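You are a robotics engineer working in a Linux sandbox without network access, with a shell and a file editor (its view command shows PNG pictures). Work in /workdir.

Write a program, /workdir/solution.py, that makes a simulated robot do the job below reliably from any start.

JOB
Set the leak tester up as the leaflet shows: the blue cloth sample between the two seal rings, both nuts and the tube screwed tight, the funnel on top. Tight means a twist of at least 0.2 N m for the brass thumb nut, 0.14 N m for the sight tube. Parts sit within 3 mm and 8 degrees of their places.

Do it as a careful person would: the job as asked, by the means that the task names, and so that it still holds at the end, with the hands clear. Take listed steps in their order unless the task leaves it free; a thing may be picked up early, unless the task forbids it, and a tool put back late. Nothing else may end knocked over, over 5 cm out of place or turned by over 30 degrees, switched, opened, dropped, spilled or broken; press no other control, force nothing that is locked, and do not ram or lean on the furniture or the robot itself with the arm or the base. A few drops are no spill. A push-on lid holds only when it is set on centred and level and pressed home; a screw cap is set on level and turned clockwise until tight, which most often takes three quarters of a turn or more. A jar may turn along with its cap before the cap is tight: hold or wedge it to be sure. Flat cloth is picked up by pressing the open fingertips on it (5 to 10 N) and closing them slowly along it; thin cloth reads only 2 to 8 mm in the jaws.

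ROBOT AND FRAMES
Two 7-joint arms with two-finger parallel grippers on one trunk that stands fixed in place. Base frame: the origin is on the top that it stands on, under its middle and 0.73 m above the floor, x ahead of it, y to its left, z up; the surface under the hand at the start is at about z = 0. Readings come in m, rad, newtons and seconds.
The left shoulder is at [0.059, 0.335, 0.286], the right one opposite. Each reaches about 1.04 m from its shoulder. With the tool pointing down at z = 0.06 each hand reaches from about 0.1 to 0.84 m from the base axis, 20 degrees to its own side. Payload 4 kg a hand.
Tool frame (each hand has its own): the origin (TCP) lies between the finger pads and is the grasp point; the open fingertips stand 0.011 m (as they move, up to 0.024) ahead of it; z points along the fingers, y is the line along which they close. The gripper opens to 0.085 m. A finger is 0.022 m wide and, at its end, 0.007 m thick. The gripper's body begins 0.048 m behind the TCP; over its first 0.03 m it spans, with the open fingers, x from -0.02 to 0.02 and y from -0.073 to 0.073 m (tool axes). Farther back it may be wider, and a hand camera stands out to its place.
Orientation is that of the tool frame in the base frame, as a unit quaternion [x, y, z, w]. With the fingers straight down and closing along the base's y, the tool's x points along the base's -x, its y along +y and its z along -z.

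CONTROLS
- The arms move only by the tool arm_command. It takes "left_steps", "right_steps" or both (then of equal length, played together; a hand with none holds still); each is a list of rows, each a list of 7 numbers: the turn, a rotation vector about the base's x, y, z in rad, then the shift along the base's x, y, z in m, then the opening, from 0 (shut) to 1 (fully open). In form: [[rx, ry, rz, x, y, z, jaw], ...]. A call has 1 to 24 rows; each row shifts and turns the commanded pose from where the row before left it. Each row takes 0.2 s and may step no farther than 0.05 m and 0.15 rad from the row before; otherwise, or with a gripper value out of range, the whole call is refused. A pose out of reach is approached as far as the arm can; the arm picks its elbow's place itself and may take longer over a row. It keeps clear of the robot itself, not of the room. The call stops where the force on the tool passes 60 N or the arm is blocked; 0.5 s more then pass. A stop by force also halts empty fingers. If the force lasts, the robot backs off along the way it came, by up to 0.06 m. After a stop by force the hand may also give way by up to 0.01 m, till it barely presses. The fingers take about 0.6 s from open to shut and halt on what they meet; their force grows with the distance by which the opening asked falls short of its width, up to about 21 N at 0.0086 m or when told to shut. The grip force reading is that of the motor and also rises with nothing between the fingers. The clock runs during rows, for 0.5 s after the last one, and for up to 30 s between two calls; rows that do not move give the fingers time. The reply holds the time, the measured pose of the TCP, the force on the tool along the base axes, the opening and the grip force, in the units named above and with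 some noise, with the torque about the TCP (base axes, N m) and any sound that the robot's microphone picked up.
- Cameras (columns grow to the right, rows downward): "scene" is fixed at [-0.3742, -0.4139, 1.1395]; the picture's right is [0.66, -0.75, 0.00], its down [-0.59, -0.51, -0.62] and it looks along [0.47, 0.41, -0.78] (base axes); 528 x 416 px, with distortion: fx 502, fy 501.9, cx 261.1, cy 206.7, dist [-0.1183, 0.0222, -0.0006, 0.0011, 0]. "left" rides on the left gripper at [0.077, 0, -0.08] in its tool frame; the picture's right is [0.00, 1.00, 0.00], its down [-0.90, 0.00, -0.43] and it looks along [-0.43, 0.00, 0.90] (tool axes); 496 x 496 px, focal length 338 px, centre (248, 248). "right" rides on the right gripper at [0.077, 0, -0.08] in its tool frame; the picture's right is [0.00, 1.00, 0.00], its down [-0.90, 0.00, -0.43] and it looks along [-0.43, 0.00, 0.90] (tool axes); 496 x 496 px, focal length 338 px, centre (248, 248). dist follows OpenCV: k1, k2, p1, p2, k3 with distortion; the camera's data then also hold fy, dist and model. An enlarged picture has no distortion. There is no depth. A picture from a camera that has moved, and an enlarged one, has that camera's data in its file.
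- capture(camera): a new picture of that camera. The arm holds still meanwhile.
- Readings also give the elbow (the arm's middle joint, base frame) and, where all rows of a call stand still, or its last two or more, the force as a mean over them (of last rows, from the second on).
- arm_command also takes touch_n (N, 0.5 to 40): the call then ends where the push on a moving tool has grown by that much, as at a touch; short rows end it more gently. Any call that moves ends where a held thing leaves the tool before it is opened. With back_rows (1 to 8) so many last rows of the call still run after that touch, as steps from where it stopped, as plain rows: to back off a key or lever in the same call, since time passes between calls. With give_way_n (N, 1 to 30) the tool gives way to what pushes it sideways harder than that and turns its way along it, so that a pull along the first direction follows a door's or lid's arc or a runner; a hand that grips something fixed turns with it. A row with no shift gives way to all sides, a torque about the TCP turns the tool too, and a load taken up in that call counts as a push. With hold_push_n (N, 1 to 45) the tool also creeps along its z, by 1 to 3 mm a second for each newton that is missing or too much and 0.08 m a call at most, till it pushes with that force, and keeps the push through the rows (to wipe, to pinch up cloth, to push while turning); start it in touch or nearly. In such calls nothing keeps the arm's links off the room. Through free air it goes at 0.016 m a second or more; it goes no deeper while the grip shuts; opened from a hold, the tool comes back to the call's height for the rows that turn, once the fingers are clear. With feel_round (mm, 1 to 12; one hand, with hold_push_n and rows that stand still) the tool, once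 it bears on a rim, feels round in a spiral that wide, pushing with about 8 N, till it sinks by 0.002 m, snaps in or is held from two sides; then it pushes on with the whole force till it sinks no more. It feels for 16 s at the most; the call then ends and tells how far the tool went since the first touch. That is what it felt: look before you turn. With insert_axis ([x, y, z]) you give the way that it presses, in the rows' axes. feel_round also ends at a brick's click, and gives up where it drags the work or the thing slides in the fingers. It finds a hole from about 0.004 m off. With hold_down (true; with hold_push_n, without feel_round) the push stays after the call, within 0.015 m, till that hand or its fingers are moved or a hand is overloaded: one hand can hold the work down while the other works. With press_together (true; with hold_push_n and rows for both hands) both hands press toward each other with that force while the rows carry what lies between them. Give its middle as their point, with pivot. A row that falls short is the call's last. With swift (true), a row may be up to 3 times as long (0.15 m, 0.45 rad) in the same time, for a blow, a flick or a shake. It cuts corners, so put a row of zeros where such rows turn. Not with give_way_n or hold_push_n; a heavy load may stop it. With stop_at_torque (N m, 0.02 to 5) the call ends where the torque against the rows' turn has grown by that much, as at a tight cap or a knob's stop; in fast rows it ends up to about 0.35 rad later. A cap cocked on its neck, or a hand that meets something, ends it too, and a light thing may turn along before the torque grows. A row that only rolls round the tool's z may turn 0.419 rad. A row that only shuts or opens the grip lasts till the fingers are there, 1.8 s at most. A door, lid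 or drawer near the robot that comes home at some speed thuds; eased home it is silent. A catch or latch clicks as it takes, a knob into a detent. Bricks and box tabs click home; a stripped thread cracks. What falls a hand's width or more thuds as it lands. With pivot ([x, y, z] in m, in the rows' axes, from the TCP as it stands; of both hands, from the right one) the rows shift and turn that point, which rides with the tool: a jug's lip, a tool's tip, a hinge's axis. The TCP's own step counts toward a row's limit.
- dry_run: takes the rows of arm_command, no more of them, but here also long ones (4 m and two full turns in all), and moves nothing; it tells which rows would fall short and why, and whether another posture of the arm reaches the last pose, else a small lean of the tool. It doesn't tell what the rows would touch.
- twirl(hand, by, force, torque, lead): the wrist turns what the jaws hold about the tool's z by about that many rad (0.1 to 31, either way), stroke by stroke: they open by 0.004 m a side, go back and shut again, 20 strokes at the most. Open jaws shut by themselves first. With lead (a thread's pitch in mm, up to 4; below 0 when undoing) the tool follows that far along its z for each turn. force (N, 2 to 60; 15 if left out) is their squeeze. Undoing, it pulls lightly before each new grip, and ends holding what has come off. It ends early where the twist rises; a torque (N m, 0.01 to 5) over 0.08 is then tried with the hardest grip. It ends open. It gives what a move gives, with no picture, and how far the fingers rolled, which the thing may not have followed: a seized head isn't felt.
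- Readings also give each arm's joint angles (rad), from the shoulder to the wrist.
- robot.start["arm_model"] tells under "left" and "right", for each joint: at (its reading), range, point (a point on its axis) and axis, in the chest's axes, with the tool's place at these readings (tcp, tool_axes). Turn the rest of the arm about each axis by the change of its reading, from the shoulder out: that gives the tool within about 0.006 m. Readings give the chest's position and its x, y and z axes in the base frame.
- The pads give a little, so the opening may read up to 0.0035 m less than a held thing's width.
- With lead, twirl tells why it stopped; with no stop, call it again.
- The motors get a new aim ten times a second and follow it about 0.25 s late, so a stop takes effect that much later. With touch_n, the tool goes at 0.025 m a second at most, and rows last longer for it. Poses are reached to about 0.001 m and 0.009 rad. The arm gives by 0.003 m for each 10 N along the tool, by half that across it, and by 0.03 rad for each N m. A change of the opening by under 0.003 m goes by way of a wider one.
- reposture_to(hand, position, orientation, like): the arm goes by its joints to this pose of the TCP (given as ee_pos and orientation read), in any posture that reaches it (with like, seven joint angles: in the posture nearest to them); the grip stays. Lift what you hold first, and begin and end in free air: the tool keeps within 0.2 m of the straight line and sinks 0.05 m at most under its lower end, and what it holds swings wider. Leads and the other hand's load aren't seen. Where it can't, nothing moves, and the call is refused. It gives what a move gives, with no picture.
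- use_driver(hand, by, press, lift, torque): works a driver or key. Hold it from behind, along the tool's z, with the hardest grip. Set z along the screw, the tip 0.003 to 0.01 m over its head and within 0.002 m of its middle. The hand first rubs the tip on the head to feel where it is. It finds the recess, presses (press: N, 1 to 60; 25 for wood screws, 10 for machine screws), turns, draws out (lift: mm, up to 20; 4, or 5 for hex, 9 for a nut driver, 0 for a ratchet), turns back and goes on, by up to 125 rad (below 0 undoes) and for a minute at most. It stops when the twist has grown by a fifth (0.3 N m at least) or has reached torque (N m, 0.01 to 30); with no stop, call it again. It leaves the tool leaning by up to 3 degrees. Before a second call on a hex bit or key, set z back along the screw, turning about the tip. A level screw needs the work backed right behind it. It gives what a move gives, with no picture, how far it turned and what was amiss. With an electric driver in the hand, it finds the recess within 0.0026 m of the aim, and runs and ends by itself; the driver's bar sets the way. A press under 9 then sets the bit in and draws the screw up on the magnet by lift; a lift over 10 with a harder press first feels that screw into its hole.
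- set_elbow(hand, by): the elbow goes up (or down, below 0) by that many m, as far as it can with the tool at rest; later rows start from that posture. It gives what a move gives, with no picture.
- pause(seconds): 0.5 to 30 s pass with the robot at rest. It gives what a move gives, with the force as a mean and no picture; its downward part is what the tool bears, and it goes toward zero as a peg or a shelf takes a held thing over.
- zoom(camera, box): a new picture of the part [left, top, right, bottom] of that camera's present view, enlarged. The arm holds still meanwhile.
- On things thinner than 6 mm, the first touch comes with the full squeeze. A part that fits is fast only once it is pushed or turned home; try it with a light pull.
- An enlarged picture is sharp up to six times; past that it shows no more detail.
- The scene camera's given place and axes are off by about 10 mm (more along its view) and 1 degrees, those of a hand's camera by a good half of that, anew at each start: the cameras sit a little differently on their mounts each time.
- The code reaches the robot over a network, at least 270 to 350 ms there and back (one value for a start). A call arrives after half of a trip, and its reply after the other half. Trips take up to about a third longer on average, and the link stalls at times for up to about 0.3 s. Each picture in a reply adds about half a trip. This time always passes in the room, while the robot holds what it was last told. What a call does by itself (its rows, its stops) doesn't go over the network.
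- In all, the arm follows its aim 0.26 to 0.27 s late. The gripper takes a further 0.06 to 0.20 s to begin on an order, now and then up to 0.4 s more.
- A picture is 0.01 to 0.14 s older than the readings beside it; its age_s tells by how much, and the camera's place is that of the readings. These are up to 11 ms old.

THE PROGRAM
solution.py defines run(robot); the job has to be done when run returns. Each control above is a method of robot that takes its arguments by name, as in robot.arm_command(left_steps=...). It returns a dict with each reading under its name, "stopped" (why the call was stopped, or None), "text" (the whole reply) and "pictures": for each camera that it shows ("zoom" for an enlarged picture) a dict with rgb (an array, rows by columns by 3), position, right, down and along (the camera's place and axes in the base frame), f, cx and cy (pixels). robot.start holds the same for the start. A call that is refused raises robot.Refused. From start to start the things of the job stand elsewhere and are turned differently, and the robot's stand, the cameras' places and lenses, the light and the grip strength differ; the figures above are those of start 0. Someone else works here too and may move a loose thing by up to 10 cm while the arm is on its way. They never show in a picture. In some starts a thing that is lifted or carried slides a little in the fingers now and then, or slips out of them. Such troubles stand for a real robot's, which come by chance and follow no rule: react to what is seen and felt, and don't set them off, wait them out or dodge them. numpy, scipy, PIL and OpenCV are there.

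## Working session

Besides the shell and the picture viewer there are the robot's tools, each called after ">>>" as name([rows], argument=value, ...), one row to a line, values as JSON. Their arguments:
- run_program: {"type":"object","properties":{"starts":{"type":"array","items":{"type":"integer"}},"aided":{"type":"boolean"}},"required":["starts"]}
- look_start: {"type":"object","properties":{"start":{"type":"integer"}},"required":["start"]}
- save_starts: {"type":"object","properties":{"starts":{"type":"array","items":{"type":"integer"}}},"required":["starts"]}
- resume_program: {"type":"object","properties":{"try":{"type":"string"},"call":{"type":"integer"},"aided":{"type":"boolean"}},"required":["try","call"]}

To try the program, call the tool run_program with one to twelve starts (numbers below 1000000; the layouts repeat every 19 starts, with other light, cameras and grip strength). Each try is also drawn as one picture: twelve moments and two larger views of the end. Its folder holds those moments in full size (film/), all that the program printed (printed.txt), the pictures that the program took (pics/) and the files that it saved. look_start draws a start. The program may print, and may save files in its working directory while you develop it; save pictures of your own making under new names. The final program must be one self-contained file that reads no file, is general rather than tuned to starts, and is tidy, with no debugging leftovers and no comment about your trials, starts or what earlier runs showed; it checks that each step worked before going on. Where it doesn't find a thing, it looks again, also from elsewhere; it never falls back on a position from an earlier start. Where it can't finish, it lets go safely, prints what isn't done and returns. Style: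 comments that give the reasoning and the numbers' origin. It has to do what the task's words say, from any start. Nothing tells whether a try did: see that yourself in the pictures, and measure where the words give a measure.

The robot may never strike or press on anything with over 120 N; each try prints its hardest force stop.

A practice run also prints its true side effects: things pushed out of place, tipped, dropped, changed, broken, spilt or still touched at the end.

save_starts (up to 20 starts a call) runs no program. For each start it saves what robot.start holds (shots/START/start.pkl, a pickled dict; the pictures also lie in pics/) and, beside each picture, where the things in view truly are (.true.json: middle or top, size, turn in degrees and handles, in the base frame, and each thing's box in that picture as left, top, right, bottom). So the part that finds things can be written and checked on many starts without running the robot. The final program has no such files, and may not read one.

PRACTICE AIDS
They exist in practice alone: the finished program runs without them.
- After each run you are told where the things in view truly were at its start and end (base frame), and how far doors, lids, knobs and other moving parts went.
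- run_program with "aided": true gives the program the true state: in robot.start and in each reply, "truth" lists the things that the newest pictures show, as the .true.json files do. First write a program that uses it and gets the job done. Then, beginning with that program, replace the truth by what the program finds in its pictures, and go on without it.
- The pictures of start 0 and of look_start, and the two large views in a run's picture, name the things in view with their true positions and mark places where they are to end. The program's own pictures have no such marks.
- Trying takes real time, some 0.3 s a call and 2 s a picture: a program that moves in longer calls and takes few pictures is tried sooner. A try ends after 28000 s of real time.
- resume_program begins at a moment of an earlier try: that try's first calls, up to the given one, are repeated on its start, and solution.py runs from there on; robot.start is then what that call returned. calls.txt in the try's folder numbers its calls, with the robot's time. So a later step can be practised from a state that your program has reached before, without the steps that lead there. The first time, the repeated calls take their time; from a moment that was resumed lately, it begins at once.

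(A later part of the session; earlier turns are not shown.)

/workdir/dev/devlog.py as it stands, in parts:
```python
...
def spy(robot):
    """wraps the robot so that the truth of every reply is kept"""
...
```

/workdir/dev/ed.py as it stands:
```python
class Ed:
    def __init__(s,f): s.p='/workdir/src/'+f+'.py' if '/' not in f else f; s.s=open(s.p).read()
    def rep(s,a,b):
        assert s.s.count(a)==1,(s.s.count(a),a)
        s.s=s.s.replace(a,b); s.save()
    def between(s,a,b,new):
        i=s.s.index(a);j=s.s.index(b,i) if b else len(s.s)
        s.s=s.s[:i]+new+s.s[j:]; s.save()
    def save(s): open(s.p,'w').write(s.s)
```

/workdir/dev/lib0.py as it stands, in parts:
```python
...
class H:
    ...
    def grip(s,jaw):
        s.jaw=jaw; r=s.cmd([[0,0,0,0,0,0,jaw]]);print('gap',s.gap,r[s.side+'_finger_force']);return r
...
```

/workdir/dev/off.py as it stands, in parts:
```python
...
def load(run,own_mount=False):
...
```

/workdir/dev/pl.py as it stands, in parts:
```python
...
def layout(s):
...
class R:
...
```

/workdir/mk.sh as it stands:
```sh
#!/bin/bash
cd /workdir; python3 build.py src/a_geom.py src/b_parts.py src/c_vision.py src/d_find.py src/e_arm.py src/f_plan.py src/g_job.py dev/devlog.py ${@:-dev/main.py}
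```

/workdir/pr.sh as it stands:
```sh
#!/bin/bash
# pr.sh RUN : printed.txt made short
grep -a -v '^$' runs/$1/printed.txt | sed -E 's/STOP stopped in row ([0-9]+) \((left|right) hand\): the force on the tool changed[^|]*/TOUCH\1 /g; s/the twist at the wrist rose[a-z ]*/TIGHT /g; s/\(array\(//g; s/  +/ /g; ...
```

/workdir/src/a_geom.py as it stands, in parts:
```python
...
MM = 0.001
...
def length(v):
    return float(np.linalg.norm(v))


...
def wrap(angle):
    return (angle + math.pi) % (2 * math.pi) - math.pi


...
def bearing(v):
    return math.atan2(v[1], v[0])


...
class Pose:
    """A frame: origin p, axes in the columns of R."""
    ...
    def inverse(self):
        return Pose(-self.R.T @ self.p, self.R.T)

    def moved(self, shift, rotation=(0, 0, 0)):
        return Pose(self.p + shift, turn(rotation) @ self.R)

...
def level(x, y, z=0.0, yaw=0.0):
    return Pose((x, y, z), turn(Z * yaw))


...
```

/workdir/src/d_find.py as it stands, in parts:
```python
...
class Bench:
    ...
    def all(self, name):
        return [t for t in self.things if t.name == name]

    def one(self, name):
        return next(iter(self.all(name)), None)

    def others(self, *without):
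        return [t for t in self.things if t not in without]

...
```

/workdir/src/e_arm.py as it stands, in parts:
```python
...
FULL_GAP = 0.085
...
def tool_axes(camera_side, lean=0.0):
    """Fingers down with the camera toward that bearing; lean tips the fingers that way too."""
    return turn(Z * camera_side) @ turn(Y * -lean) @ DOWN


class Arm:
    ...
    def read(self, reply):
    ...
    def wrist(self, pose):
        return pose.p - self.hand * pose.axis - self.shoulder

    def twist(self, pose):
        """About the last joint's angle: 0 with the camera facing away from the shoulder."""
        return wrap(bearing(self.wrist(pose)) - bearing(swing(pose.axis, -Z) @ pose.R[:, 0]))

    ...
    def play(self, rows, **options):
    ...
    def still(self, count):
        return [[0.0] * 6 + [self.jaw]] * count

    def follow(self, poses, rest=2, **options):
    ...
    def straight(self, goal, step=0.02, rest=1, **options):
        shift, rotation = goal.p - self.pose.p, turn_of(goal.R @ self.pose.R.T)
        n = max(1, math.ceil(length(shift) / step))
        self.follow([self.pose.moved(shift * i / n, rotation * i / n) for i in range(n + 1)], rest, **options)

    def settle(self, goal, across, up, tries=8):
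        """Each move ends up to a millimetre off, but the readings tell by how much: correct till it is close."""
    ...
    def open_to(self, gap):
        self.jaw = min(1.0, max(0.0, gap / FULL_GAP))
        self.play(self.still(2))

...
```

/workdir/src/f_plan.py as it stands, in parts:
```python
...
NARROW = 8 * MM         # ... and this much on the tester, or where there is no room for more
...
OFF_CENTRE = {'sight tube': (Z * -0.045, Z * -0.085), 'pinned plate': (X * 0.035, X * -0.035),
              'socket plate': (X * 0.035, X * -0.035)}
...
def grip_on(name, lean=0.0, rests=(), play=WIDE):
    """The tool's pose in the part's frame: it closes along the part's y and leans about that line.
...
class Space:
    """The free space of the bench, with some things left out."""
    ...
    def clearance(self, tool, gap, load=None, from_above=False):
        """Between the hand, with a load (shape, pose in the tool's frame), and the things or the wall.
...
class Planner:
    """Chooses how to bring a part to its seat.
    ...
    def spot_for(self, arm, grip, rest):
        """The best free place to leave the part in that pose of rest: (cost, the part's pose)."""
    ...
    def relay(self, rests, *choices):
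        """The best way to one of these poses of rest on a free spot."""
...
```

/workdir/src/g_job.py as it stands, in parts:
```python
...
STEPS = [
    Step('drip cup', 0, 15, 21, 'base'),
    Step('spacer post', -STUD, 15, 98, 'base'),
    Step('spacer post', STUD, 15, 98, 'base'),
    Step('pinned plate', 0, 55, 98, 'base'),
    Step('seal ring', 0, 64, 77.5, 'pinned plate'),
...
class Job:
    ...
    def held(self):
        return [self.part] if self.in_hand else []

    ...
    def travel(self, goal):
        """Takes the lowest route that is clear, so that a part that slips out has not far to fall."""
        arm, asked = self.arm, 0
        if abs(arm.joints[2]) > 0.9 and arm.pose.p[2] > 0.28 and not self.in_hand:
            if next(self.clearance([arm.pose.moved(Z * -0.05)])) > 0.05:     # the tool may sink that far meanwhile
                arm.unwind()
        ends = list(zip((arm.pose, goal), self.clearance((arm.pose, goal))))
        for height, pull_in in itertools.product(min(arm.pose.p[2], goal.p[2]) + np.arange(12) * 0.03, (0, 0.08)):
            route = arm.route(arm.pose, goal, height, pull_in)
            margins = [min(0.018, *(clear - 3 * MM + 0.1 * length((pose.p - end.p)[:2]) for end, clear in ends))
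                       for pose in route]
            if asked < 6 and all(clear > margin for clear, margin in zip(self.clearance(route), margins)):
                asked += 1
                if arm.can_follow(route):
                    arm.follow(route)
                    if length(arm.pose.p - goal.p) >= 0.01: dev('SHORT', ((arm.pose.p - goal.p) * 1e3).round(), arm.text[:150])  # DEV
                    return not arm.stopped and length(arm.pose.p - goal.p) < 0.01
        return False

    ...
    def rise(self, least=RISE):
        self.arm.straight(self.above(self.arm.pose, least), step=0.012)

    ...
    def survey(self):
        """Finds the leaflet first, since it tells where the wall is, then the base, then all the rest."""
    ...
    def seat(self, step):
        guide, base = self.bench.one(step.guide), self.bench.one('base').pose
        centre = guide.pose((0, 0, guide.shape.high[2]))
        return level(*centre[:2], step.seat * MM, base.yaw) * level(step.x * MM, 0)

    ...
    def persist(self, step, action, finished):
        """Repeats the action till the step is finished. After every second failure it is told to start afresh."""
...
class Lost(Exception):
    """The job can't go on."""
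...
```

View /workdir/v/a.png

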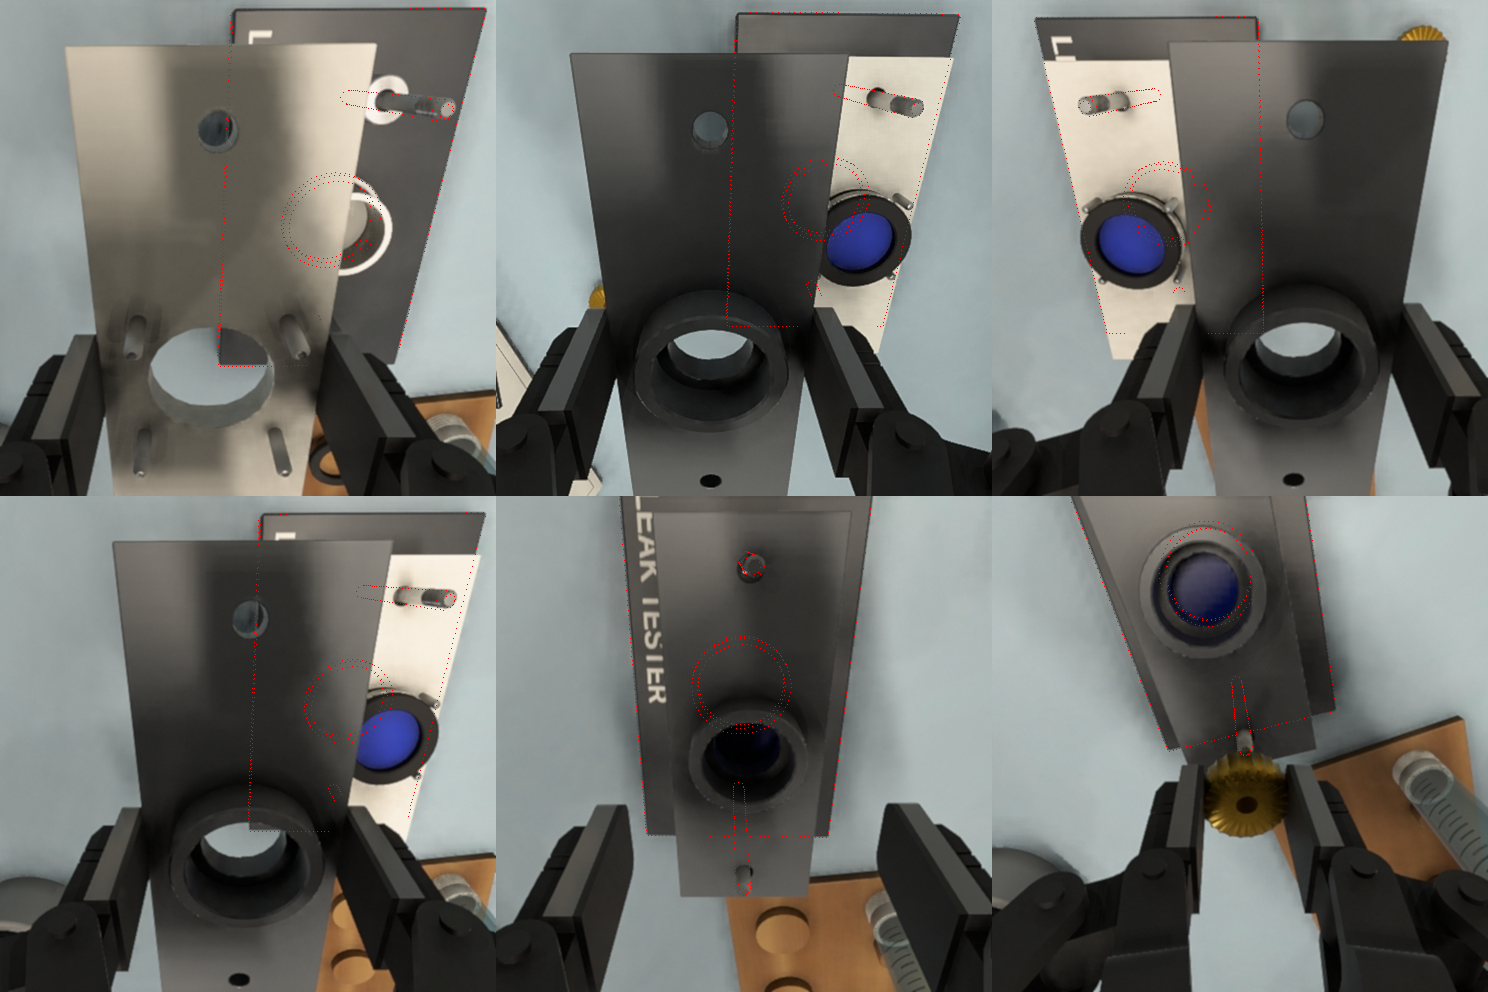

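```bash
cd /workdir && cat > dev/t1.py <<'E'
exec(open('/workdir/dev/pl.py').read())
def why(job,goal):
    arm=job.arm
    ends=list(zip((arm.pose,goal),job.clearance((arm.pose,goal))))
    print('ends',[round(c*1e3,1) for _,c in ends],arm.pose.p,goal.p,arm.pose.axis,goal.axis,arm.twist(arm.pose),arm.twist(goal))
    for height,pull in itertools.product(min(arm.pose.p[2],goal.p[2])+np.arange(12)[::3]*.03,(0,.08)):
        route=arm.route(arm.pose,goal,height,pull)
        m=[min(0.018,*(c-3*MM+.1*length((p.p-e.p)[:2]) for e,c in ends)) for p in route]
        cl=np.array(list(job.clearance(route)));i=np.argmin(cl-m)
        p=route[i];gap=max(arm.gap,arm.jaw*FULL_GAP)
        worst=min(job.bench.others(*job.held()),key=lambda t:(lambda s:(setattr(s,'points',t.pose(t.shape.skin)),setattr(s,'front',None),s.clearance(p,gap,job.in_hand and (job.part.shape,job.in_hand)))[2])(Space(job.bench)))
        print(round(height,2),pull,i,len(route),p.p,round(cl[i]*1e3),worst.name,worst.pose.p)
job=Job(R(14));job.bench.things+=layout(14)
step=STEPS[3];t=job.bench.one('pinned plate')
for s in STEPS[:3]:
    u=[u for u in job.bench.all(s.name) if not u.fitted][0];u.pose=job.seat(s);u.fitted=True
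for a in job.arms:a.parked=a is job.arms[1]
pl=Planner(job.bench,job.arms,t,job.seat(step));c,plan=pl.relay(pl.halfway,NARROW,(0,*OFF_CENTRE[t.name]))
t.pose=pl.spot_for(plan.arm,plan.grip,plan.rest)[1];print(c,t.pose.p)
pl=Planner(job.bench,job.arms,t,job.seat(step));c,plan=pl.relay([pl.over,pl.over*level(0,0,0,math.pi)],NARROW,(0,*OFF_CENTRE[t.name]))
end=pl.spot_for(plan.arm,plan.grip,plan.rest)[1];print(c,plan.arm.side,end.p)
job.arm=arm=plan.arm;job.part=t;job.in_hand=plan.grip.inverse();arm.jaw=0;arm.gap=.056;arm.pose=(plan.pose*plan.grip).moved(Z*.055);arm.joints=list(arm.joints);arm.joints[6]=arm.twist(arm.pose)*arm.roll_sense
why(job,end.moved(Z*.04)*plan.grip)
E
OMP_NUM_THREADS=1 python3 dev/t1.py; ./pr.sh 016_start0 | sed -n '/FLIP pinned plate 0/,/^[0-9]* seal/p' | cut -c1-330 | head -8
```

```text
2.6487977799256948 [0.19 0.12 0.07]
3.428213052168725 left [ 0.17 -0.05  0.02]
ends [np.float64(15.6), np.float64(67.7)] [0.19 0.11 0.1 ] [ 0.16 -0.08  0.06] [ 0.37  0.64 -0.68] [-0.34 -0.58 -0.74] 0.5663392716555249 1.248351304458211
0.06 0 8 15 [ 0.11 -0.    0.08] 12 column [0. 0. 0.]
0.06 0.08 9 17 [0.09 0.04 0.07] -5 column [0. 0. 0.]
0.15 0 11 22 [ 0.11 -0.    0.15] 12 column [0. 0. 0.]
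0.15 0.08 12 24 [0.09 0.04 0.15] -4 column [0. 0. 0.]
0.24 0 14 28 [ 0.11 -0.    0.24] 12 column [0. 0. 0.]
0.24 0.08 15 30 [0.09 0.04 0.24] -4 column [0. 0. 0.]
0.33 0 17 34 [ 0.11 -0.    0.33] 12 column [0. 0. 0.]
0.33 0.08 18 36 [0.09 0.04 0.33] -4 column [0. 0. 0.]
FLIP pinned plate 0 4.333998691273491 | unwind [-2.3 0.5 -1.8 1.9 0.5 1.4 0.4] [-1.5 -0. -0.5 1.9 -0. 1.3 1.] | found [-0.6 0.1 0.] z 0.0 [-0. 0. 1.] 0.8 | gap 56.0 [-0.1 -0.2 -0.5] [1.5 0.2 0.2] | pinned plate: the left hand finds no way to [0.27 0.31 0.16]
hold [-0. -0.1 -0.2] 0.58 | press 75.3 [0.3 0.9 2.4] | 
725 pinned plate right relay cost 5.1 lean -0.9 | found [-0.6 0.5 0.] z 75.0 [0.5 0.87 0.] 0.68 | gap 56.2 [0.4 -0.4 -0.2] [-0.2 0. -0.4] | hold [0.2 -0.1 -0.3] 0.86 | press 0.0 [0.4 -1.2 4.8] | 
794 pinned plate right cost 0.1 lean 0.0 | found [-0.2 0.1 0.] z 0.0 [-0. -0. 1.] 0.9 | gap 56.0 [0.1 0.9 0.2] [-0.5 -0.3 0.6] | tester [0.5 1.3] -0.002 0.75 | hold [0.2 -0. 0.] 0.78 | press 55.2 [0.3 -0.4 3.8] | seated [0. 1.] 0.95 | 
853 seal ring right cost 0.3 lean 0.0 | found [-0.3 0.1 0.] z 16.0 [0. -0. 1.] 0.62 | gap 44.1 [-0.4 -0.1 0.1] [-0.9 0.6 -0.2] | hold [-0.3 -0. -0.] 0.69 | tester [-0.1 -0.1] -0.000 0.84 | press 63.4 [-0.4 -1.3 4.] | seated [0.6 0.6] 0.92 | 
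```

```bash
cd /workdir && python3 - <<'E'
exec(open('dev/ed.py').read())
e=Ed('g_job')
e.rep("itertools.product(min(arm.pose.p[2], goal.p[2]) + np.arange(12) * 0.03, (0, 0.08)):","itertools.product(min(arm.pose.p[2], goal.p[2]) + np.arange(12) * 0.03, (0, 0.08, -0.06)):")
E
cat > dev/m_tq.py <<'E'

NOTES=[]
def run(robot):
    robot=spy(robot)
    np.set_printoptions(suppress=True,linewidth=200,legacy='1.25')
    job=Job(robot)
    def short(r): return ' '.join(l for l in r['text'].splitlines() if not l.startswith(('left_','right_','chest','clock')))[:260]
    def twirl(job,step):
        arm=job.arm
        for k in range(6):
            r=robot.twirl(hand=arm.side,by=31,torque=.3,lead=1);arm.read(r)
            print('\nTW %.1f'%((arm.pose*grip_on(step.name).inverse()).p[2]*1e3),short(r))
            if arm.stopped: break
        arm.jaw=arm.gap/FULL_GAP
        z=arm.pose.p[2]
        home=Pose((*job.seat(step).p[:2],(.084+grip_on(step.name).p[2])),tool_axes(bearing(arm.wrist(arm.pose))+.5))
        arm.follow([arm.pose,*arm.route(arm.pose,Pose(arm.pose.p,home.R),arm.pose.p[2],0)[1:]]);arm.settle(home,.4*MM,.5*MM)
        for thr,speed in((.2,.02),(.3,.02),(.3,.05),(.45,.05),(1.,.05)):
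            m0=arm.moment[2];arm.open_to(0);y0=arm.pose.yaw;arm.play(arm.still(4));m1=arm.moment[2]
            r=robot.arm_command(**{arm.side+'_steps':[[0,0,-speed,0,0,0,0]]*20},stop_at_torque=thr);arm.read(r);m2=arm.moment[2];st=short(r)
            ms=[]
            for _ in range(3): arm.play(arm.still(4));ms.append(arm.moment[2])
            print('\nST',thr,speed,'grip',r[arm.side+'_finger_force'],'gap',arm.gap,'m',m0,m1,m2,ms,'turned %.2f'%wrap(y0-arm.pose.yaw),st)
            arm.open_to(.036);arm.straight(home);arm.settle(home,.4*MM,.5*MM)
        arm.open_to(0);ms=[]
        for k in range(14):
            arm.play([[0,0,-.04,0,0,0,0]]*(1 if k<8 else 3));ms.append(arm.moment[2])
        print('\nRAMP',ms)
        arm.open_to(.036);arm.straight(home);arm.settle(home,.4*MM,.5*MM)
        for f,tq in((15,.3),(60,.3),(60,.25)):
            r=robot.twirl(hand=arm.side,by=6,torque=tq,force=f);arm.read(r);print('\nTW2',f,tq,short(r))
        arm.open_to(.04);job.rise();raise Lost('done')
    Job.twirl=twirl
    try:
        job.survey()
        job.persist(STEPS[8],job.attempt,lambda:STEPS[8] in job.fitted)
    except Lost: pass
    except BaseException: print(traceback.format_exc())
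    print('\n'+' '*2400)
E
./mk.sh dev/m_tq.py
```

```text
(no output)
```

>>> run_program(starts=[0,12,5], aided=true)

```text
start 0: the program ran to its end; ended at 682 s after 195 calls; force stops 0; side effects: none; picture: runs/017_start0/film.png
truly, at the start (base frame, m): tester base middle [0.387, 0.124, 0.049], turned 94.0 degrees; drip cup middle [0.279, 0.314, 0.013], turned 17.0 degrees; spacer post middle [0.239, 0.094, 0.02], turned -11.0 degrees; spacer post middle [0.218, 0.225, 0.02], turned 91.0 degrees; seal ring middle [0.249, -0.086, 0.019], turned -77.0 degrees; seal ring middle [0.279, -0.223, 0.019], turned -77.0 degrees; sample hoop middle [0.264, -0.155, 0.019], turned -77.0 degrees; socket plate middle [0.374, 0.485, 0.011], turned -25.0 degrees; funnel middle [0.346, -0.182, 0.034], turned -77.0 degrees; brass thumb nut middle [0.396, 0.327, 0.007], turned 36.0 degrees; brass thumb nut middle [0.358, 0.384, 0.007], turned -118.0 degrees; sight tube middle [0.326, -0.054, 0.078], turned -104.0 degrees; tester leaflet middle [0.564, 0.198, 0.133], turned -91.0 degrees; parts board middle [0.3, -0.147, 0.014], turned -77.0 degrees
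truly, at the end (base frame, m): tester base middle [0.387, 0.124, 0.049], turned 94.0 degrees; drip cup middle [0.279, 0.314, 0.013], turned 17.0 degrees; spacer post middle [0.239, 0.094, 0.02], turned -11.0 degrees; spacer post middle [0.218, 0.225, 0.02], turned 91.0 degrees; pinned plate middle [0.139, 0.47, 0.011], turned -140.0 degrees; seal ring middle [0.249, -0.086, 0.019], turned -77.0 degrees; seal ring middle [0.279, -0.223, 0.019], turned -77.0 degrees; sample hoop middle [0.264, -0.155, 0.019], turned -77.0 degrees; socket plate middle [0.374, 0.485, 0.011], turned -25.0 degrees; funnel middle [0.346, -0.182, 0.034], turned -77.0 degrees; brass thumb nut middle [0.391, 0.064, 0.095], turned -5.0 degrees; brass thumb nut middle [0.358, 0.384, 0.007], turned -118.0 degrees; sight tube middle [0.326, -0.054, 0.078], turned -104.0 degrees; tester leaflet middle [0.564, 0.198, 0.133], turned -91.0 degrees; parts board middle [0.3, -0.147, 0.014], turned -77.0 degrees
.25 fingers rolled: 0.506 strokes: 2 stopped: the twist at the wrist rose to the torque asked for

start 12: the program ran to its end; ended at 763 s after 194 calls; force stops 0; side effects: none; picture: runs/017_start12/film.png
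truly, at the start (base frame, m): tester base middle [0.242, 0.208, 0.049], turned -164.0 degrees; drip cup middle [0.483, 0.134, 0.013], turned -86.0 degrees; spacer post middle [0.346, 0.072, 0.02], turned -115.0 degrees; spacer post middle [0.422, 0.087, 0.02], turned 147.0 degrees; pinned plate middle [0.245, 0.393, 0.011], turned -169.0 degrees; seal ring middle [0.326, -0.072, 0.019], turned -128.0 degrees; seal ring middle [0.24, -0.183, 0.019], turned -128.0 degrees; sample hoop middle [0.283, -0.127, 0.019], turned -128.0 degrees; socket plate middle [0.498, 0.467, 0.011], turned -79.0 degrees; funnel middle [0.314, -0.208, 0.034], turned -128.0 degrees; brass thumb nut middle [0.429, 0.024, 0.007], turned -2.0 degrees; brass thumb nut middle [0.526, 0.217, 0.007], turned -91.0 degrees; sight tube middle [0.369, -0.137, 0.078], turned -128.0 degrees; parts board middle [0.312, -0.15, 0.014], turned -128.0 degrees; tester leaflet middle [0.621, -0.048, 0.133], turned -90.0 degrees
truly, at the end (base frame, m): tester base middle [0.242, 0.208, 0.049], turned -164.0 degrees; drip cup middle [0.483, 0.134, 0.013], turned -86.0 degrees; spacer post middle [0.346, 0.072, 0.02], turned -115.0 degrees; spacer post middle [0.422, 0.087, 0.02], turned 147.0 degrees; pinned plate middle [0.245, 0.393, 0.011], turned -169.0 degrees; seal ring middle [0.326, -0.072, 0.019], turned -128.0 degrees; seal ring middle [0.24, -0.183, 0.019], turned -128.0 degrees; sample hoop middle [0.283, -0.127, 0.019], turned -128.0 degrees; socket plate middle [0.498, 0.467, 0.011], turned -79.0 degrees; funnel middle [0.314, -0.208, 0.034], turned -128.0 degrees; brass thumb nut middle [0.185, 0.192, 0.095], turned 30.0 degrees; brass thumb nut middle [0.526, 0.217, 0.007], turned -91.0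 degrees; sight tube middle [0.369, -0.137, 0.078], turned -128.0 degrees; parts board middle [0.312, -0.15, 0.014], turned -128.0 degrees
.25 fingers rolled: 0.035 strokes: 2 stopped: the twist at the wrist rose to the torque asked for

start 5: the program ran to its end; ended at 604 s after 210 calls; force stops 0; side effects: none; picture: runs/017_start5/film.png
truly, at the start (base frame, m): tester base middle [0.243, 0.128, 0.049], turned -81.0 degrees; drip cup middle [0.447, -0.099, 0.013], turned -99.0 degrees; spacer post middle [0.131, 0.238, 0.02], turned -64.0 degrees; spacer post middle [0.195, 0.309, 0.02], turned -174.0 degrees; pinned plate middle [0.335, 0.358, 0.011], turned -97.0 degrees; seal ring middle [0.284, -0.1, 0.019], turned -107.0 degrees; seal ring middle [0.243, -0.234, 0.019], turned -107.0 degrees; sample hoop middle [0.263, -0.167, 0.019], turned -107.0 degrees; socket plate middle [0.465, 0.374, 0.011], turned 41.0 degrees; funnel middle [0.308, -0.283, 0.03], turned -59.0 degrees; brass thumb nut middle [0.462, 0.14, 0.007], turned 60.0 degrees; brass thumb nut middle [0.478, 0.243, 0.007], turned -175.0 degrees; sight tube middle [0.383, -0.004, 0.015], turned 163.0 degrees; tester leaflet middle [0.619, 0.03, 0.133], turned -90.0 degrees; parts board middle [0.298, -0.178, 0.014], turned -107.0 degrees
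truly, at the end (base frame, m): tester base middle [0.243, 0.128, 0.049], turned -81.0 degrees; drip cup middle [0.447, -0.099, 0.013], turned -99.0 degrees; spacer post middle [0.131, 0.238, 0.02], turned -64.0 degrees; spacer post middle [0.195, 0.309, 0.02], turned -174.0 degrees; pinned plate middle [0.335, 0.358, 0.011], turned -97.0 degrees; seal ring middle [0.284, -0.1, 0.019], turned -107.0 degrees; seal ring middle [0.243, -0.234, 0.019], turned -107.0 degrees; sample hoop middle [0.263, -0.167, 0.019], turned -107.0 degrees; socket plate middle [0.465, 0.374, 0.011], turned 41.0 degrees; funnel middle [0.308, -0.283, 0.03], turned -59.0 degrees; brass thumb nut middle [0.252, 0.069, 0.095], turned 39.0 degrees; brass thumb nut middle [0.478, 0.243, 0.007], turned -175.0 degrees; sight tube middle [0.383, -0.004, 0.015], turned 163.0 degrees; parts board middle [0.298, -0.178, 0.014], turned -107.0 degrees; tester leaflet middle [0.619, 0.03, 0.133], turned -90.0 degrees
 0.25 fingers rolled: 0.0 strokes: 2 stopped: the twist at the wrist rose to the torque asked for
```

```bash
cd /workdir; for s in 0 12 5; do echo == $s; grep -a "^TW\|^ST\|^RAMP\|Error" runs/017_start$s/printed.txt | cut -c1-300 | sed -n '4,$p'; done
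```

```text
== 0
ST 0.2 0.02 grip 21.1 gap 0.0263 m -0.01 -0.01 -0.01 [-0.04, -0.01, 0.0] turned 0.06 left joints allow a turn about the tool's z of: [4.538, -3.665] stopped in row 4 (left hand): the torque grew by the amount asked; the commanded pose is now the measured one
ST 0.3 0.02 grip 20.4 gap 0.0266 m 0.01 0.0 -0.04 [-0.03, -0.03, -0.04] turned 0.12 left joints allow a turn about the tool's z of: [4.538, -3.665] stopped in row 7 (left hand): the torque grew by the amount asked; the commanded pose is now the measured one
ST 0.3 0.05 grip 21.2 gap 0.0259 m 0.0 -0.05 -0.01 [0.04, 0.07, 0.05] turned 0.14 left joints allow a turn about the tool's z of: [4.538, -3.84] stopped in row 4 (left hand): the torque grew by the amount asked; the commanded pose is now the measured one
ST 0.45 0.05 grip 20.5 gap 0.0268 m -0.01 -0.01 0.14 [0.08, 0.06, 0.0] turned 1.00 left joints allow a turn about the tool's z of: [3.665, -4.538]
ST 1.0 0.05 grip 21.4 gap 0.0268 m 0.02 0.01 0.1 [0.06, 0.03, 0.02] turned 1.00 left joints allow a turn about the tool's z of: [3.665, -4.538]
RAMP [0.07, 0.1, 0.11, 0.17, 0.28, 0.32, 0.21, 0.2, 0.1, 0.05, 0.14, 0.2, 0.14, 0.1]
TW2 15 0.3 fingers rolled: 6.004 strokes: 5
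TW2 60 0.3 fingers rolled: 6.004 strokes: 8
TW2 60 0.25 fingers rolled: 0.506 strokes: 2 stopped: the twist at the wrist rose to the torque asked for
== 12
TW 87.3 fingers rolled: 2.775 strokes: 7 stopped: the twist at the wrist rose to the torque asked for
ST 0.2 0.02 grip 25.3 gap 0.0259 m -0.02 -0.01 -0.18 [-0.13, -0.13, -0.1] turned 0.01 right joints allow a turn about the tool's z of: [4.014, -3.316] stopped in row 3 (right hand): the torque grew by the amount asked; the commanded pose is now the measured one
ST 0.3 0.02 grip 25.1 gap 0.0264 m -0.02 0.0 -0.04 [0.03, 0.04, 0.04] turned 0.06 right joints allow a turn about the tool's z of: [4.014, -3.316] stopped in row 4 (right hand): the torque grew by the amount asked; the commanded pose is now the measured one
ST 0.3 0.05 grip 24.8 gap 0.0263 m -0.03 0.01 -0.02 [-0.05, -0.07, 0.0] turned 0.07 right joints allow a turn about the tool's z of: [4.014, -3.316] stopped in row 3 (right hand): the torque grew by the amount asked; the commanded pose is now the measured one
ST 0.45 0.05 grip 24.4 gap 0.0266 m 0.02 0.0 0.03 [-0.04, -0.03, -0.08] turned 1.00 right joints allow a turn about the tool's z of: [2.967, -4.363]
ST 1.0 0.05 grip 25.1 gap 0.0265 m 0.01 0.01 0.06 [0.03, 0.0, -0.08] turned 1.01 right joints allow a turn about the tool's z of: [2.967, -4.363]
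RAMP [0.22, 0.28, 0.27, 0.25, 0.2, 0.17, 0.13, 0.12, 0.06, 0.24, 0.25, 0.15, 0.07, 0.11]
TW2 15 0.3 fingers rolled: 6.004 strokes: 4
TW2 60 0.3 fingers rolled: 5.829 strokes: 7
TW2 60 0.25 fingers rolled: 0.035 strokes: 2 stopped: the twist at the wrist rose to the torque asked for
== 5
ST 0.2 0.02 grip 43.9 gap 0.0265 m 0.02 -0.01 -0.27 [-0.27, -0.28, -0.27] turned 0.02 left joints allow a turn about the tool's z of: [4.887, -3.665] stopped in row 3 (left hand): the torque grew by the amount asked; the commanded pose is now the measured one
ST 0.3 0.02 grip 43.2 gap 0.026 m 0.0 -0.08 0.03 [0.02, 0.06, 0.01] turned 0.11 left joints allow a turn about the tool's z of: [4.712, -3.665] stopped in row 7 (left hand): the torque grew by the amount asked; the commanded pose is now the measured one
ST 0.3 0.05 grip 44.6 gap 0.0259 m 0.01 0.04 -0.23 [-0.27, -0.19, -0.2] turned 0.21 left joints allow a turn about the tool's z of: [4.712, -3.84] stopped in row 6 (left hand): the torque grew by the amount asked; the commanded pose is now the measured one
ST 0.45 0.05 grip 43.9 gap 0.0262 m 0.03 -0.02 -0.13 [-0.11, -0.12, -0.17] turned 0.23 left joints allow a turn about the tool's z of: [4.712, -3.84] stopped in row 6 (left hand): the torque grew by the amount asked; the commanded pose is now the measured one
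ST 1.0 0.05 grip 43.9 gap 0.0267 m -0.01 0.01 0.33 [0.35, 0.32, 0.34] turned 0.99 left joints allow a turn about the tool's z of: [3.84, -4.538]
RAMP [0.24, 0.17, 0.13, 0.18, 0.31, 0.48, 0.49, 0.52, 0.43, 0.24, 0.14, 0.55, 0.4, 0.3]
TW2 15 0.3 fingers rolled: 0.017 strokes: 2 stopped: the twist at the wrist rose to the torque asked for
TW2 60 0.3 fingers rolled: 0.017 strokes: 2 stopped: the twist at the wrist rose to the torque asked for
TW2 60 0.25 fingers rolled: 0.0 strokes: 2 stopped: the twist at the wrist rose to the torque asked for
```

```bash
cd /workdir && for s in 0 12 5; do echo == $s; grep -a "^TW " runs/017_start$s/printed.txt | cut -c1-200; grep -a -o "press [^|]*" runs/017_start$s/printed.txt; done; python3 - <<'E'
import pickle
L,T=pickle.load(open('/workdir/runs/016_start12/log.pkl','rb'))
last=None
for k,ts in T:
    if k<len(L):
        o=[(t['name'][:6],t['centre'][0],t['centre'][2],t['yaw'],t.get('tilt')) for t in ts if t['name'] in('brass thumb nut','socket plate') and .08<t['centre'][2]<.11]
        if o!=last and o: print(k,L[k]['tag'][:7],o);last=o
E
```

```text
== 0
TW 92.6 fingers rolled: 16.232 strokes: 6
TW 91.1 fingers rolled: 15.708 strokes: 6
TW 91.5 fingers rolled: 7.592 strokes: 5 stopped: the twist at the wrist rose to the torque asked for
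press 94.8 [ 2.2 -1.5  5. ] 
== 12
TW 91.2 fingers rolled: 15.708 strokes: 6
TW 90.0 fingers rolled: 15.708 strokes: 6
TW 87.8 fingers rolled: 10.594 strokes: 7
TW 87.3 fingers rolled: 2.775 strokes: 7 stopped: the twist at the wrist rose to the torque asked for
press 93.3 [-1.2 -2.9  4.1] 
== 5
TW 91.0 fingers rolled: 16.755 strokes: 6
TW 88.9 fingers rolled: 15.708 strokes: 6
TW 88.4 fingers rolled: 5.271 strokes: 4 stopped: the twist at the wrist rose to the torque asked for
press 94.3 [3.5 0.8 2.6] 
109 place s [('socket', 0.243, 0.089, -164.0, 0)]
113 seek [('socket', 0.243, 0.089, -164.0, 0), ('brass ', 0.185, 0.101, 18.0, 0)]
118 tighten [('socket', 0.243, 0.092, -164.0, 7), ('brass ', 0.186, 0.105, 18.0, 7), ('brass ', 0.3, 0.091, 39.0, 0)]
122 seek te [('socket', 0.243, 0.092, -164.0, 7), ('brass ', 0.191, 0.104, -155.0, 7), ('brass ', 0.3, 0.091, 40.0, 0)]
```

```bash
cd /workdir; ls; wc -l src/*; cat mk.sh
```

```text
build.py
dev
mk.sh
old
pics
pr.sh
runs
sheet.py
shots
solution.py
src
start0
tab.py
v
  191 src/a_geom.py
  108 src/b_parts.py
  190 src/c_vision.py
  299 src/d_find.py
  206 src/e_arm.py
  228 src/f_plan.py
  613 src/g_job.py
 1835 total
#!/bin/bash
cd /workdir; python3 build.py src/a_geom.py src/b_parts.py src/c_vision.py src/d_find.py src/e_arm.py src/f_plan.py src/g_job.py dev/devlog.py ${@:-dev/main.py}
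```

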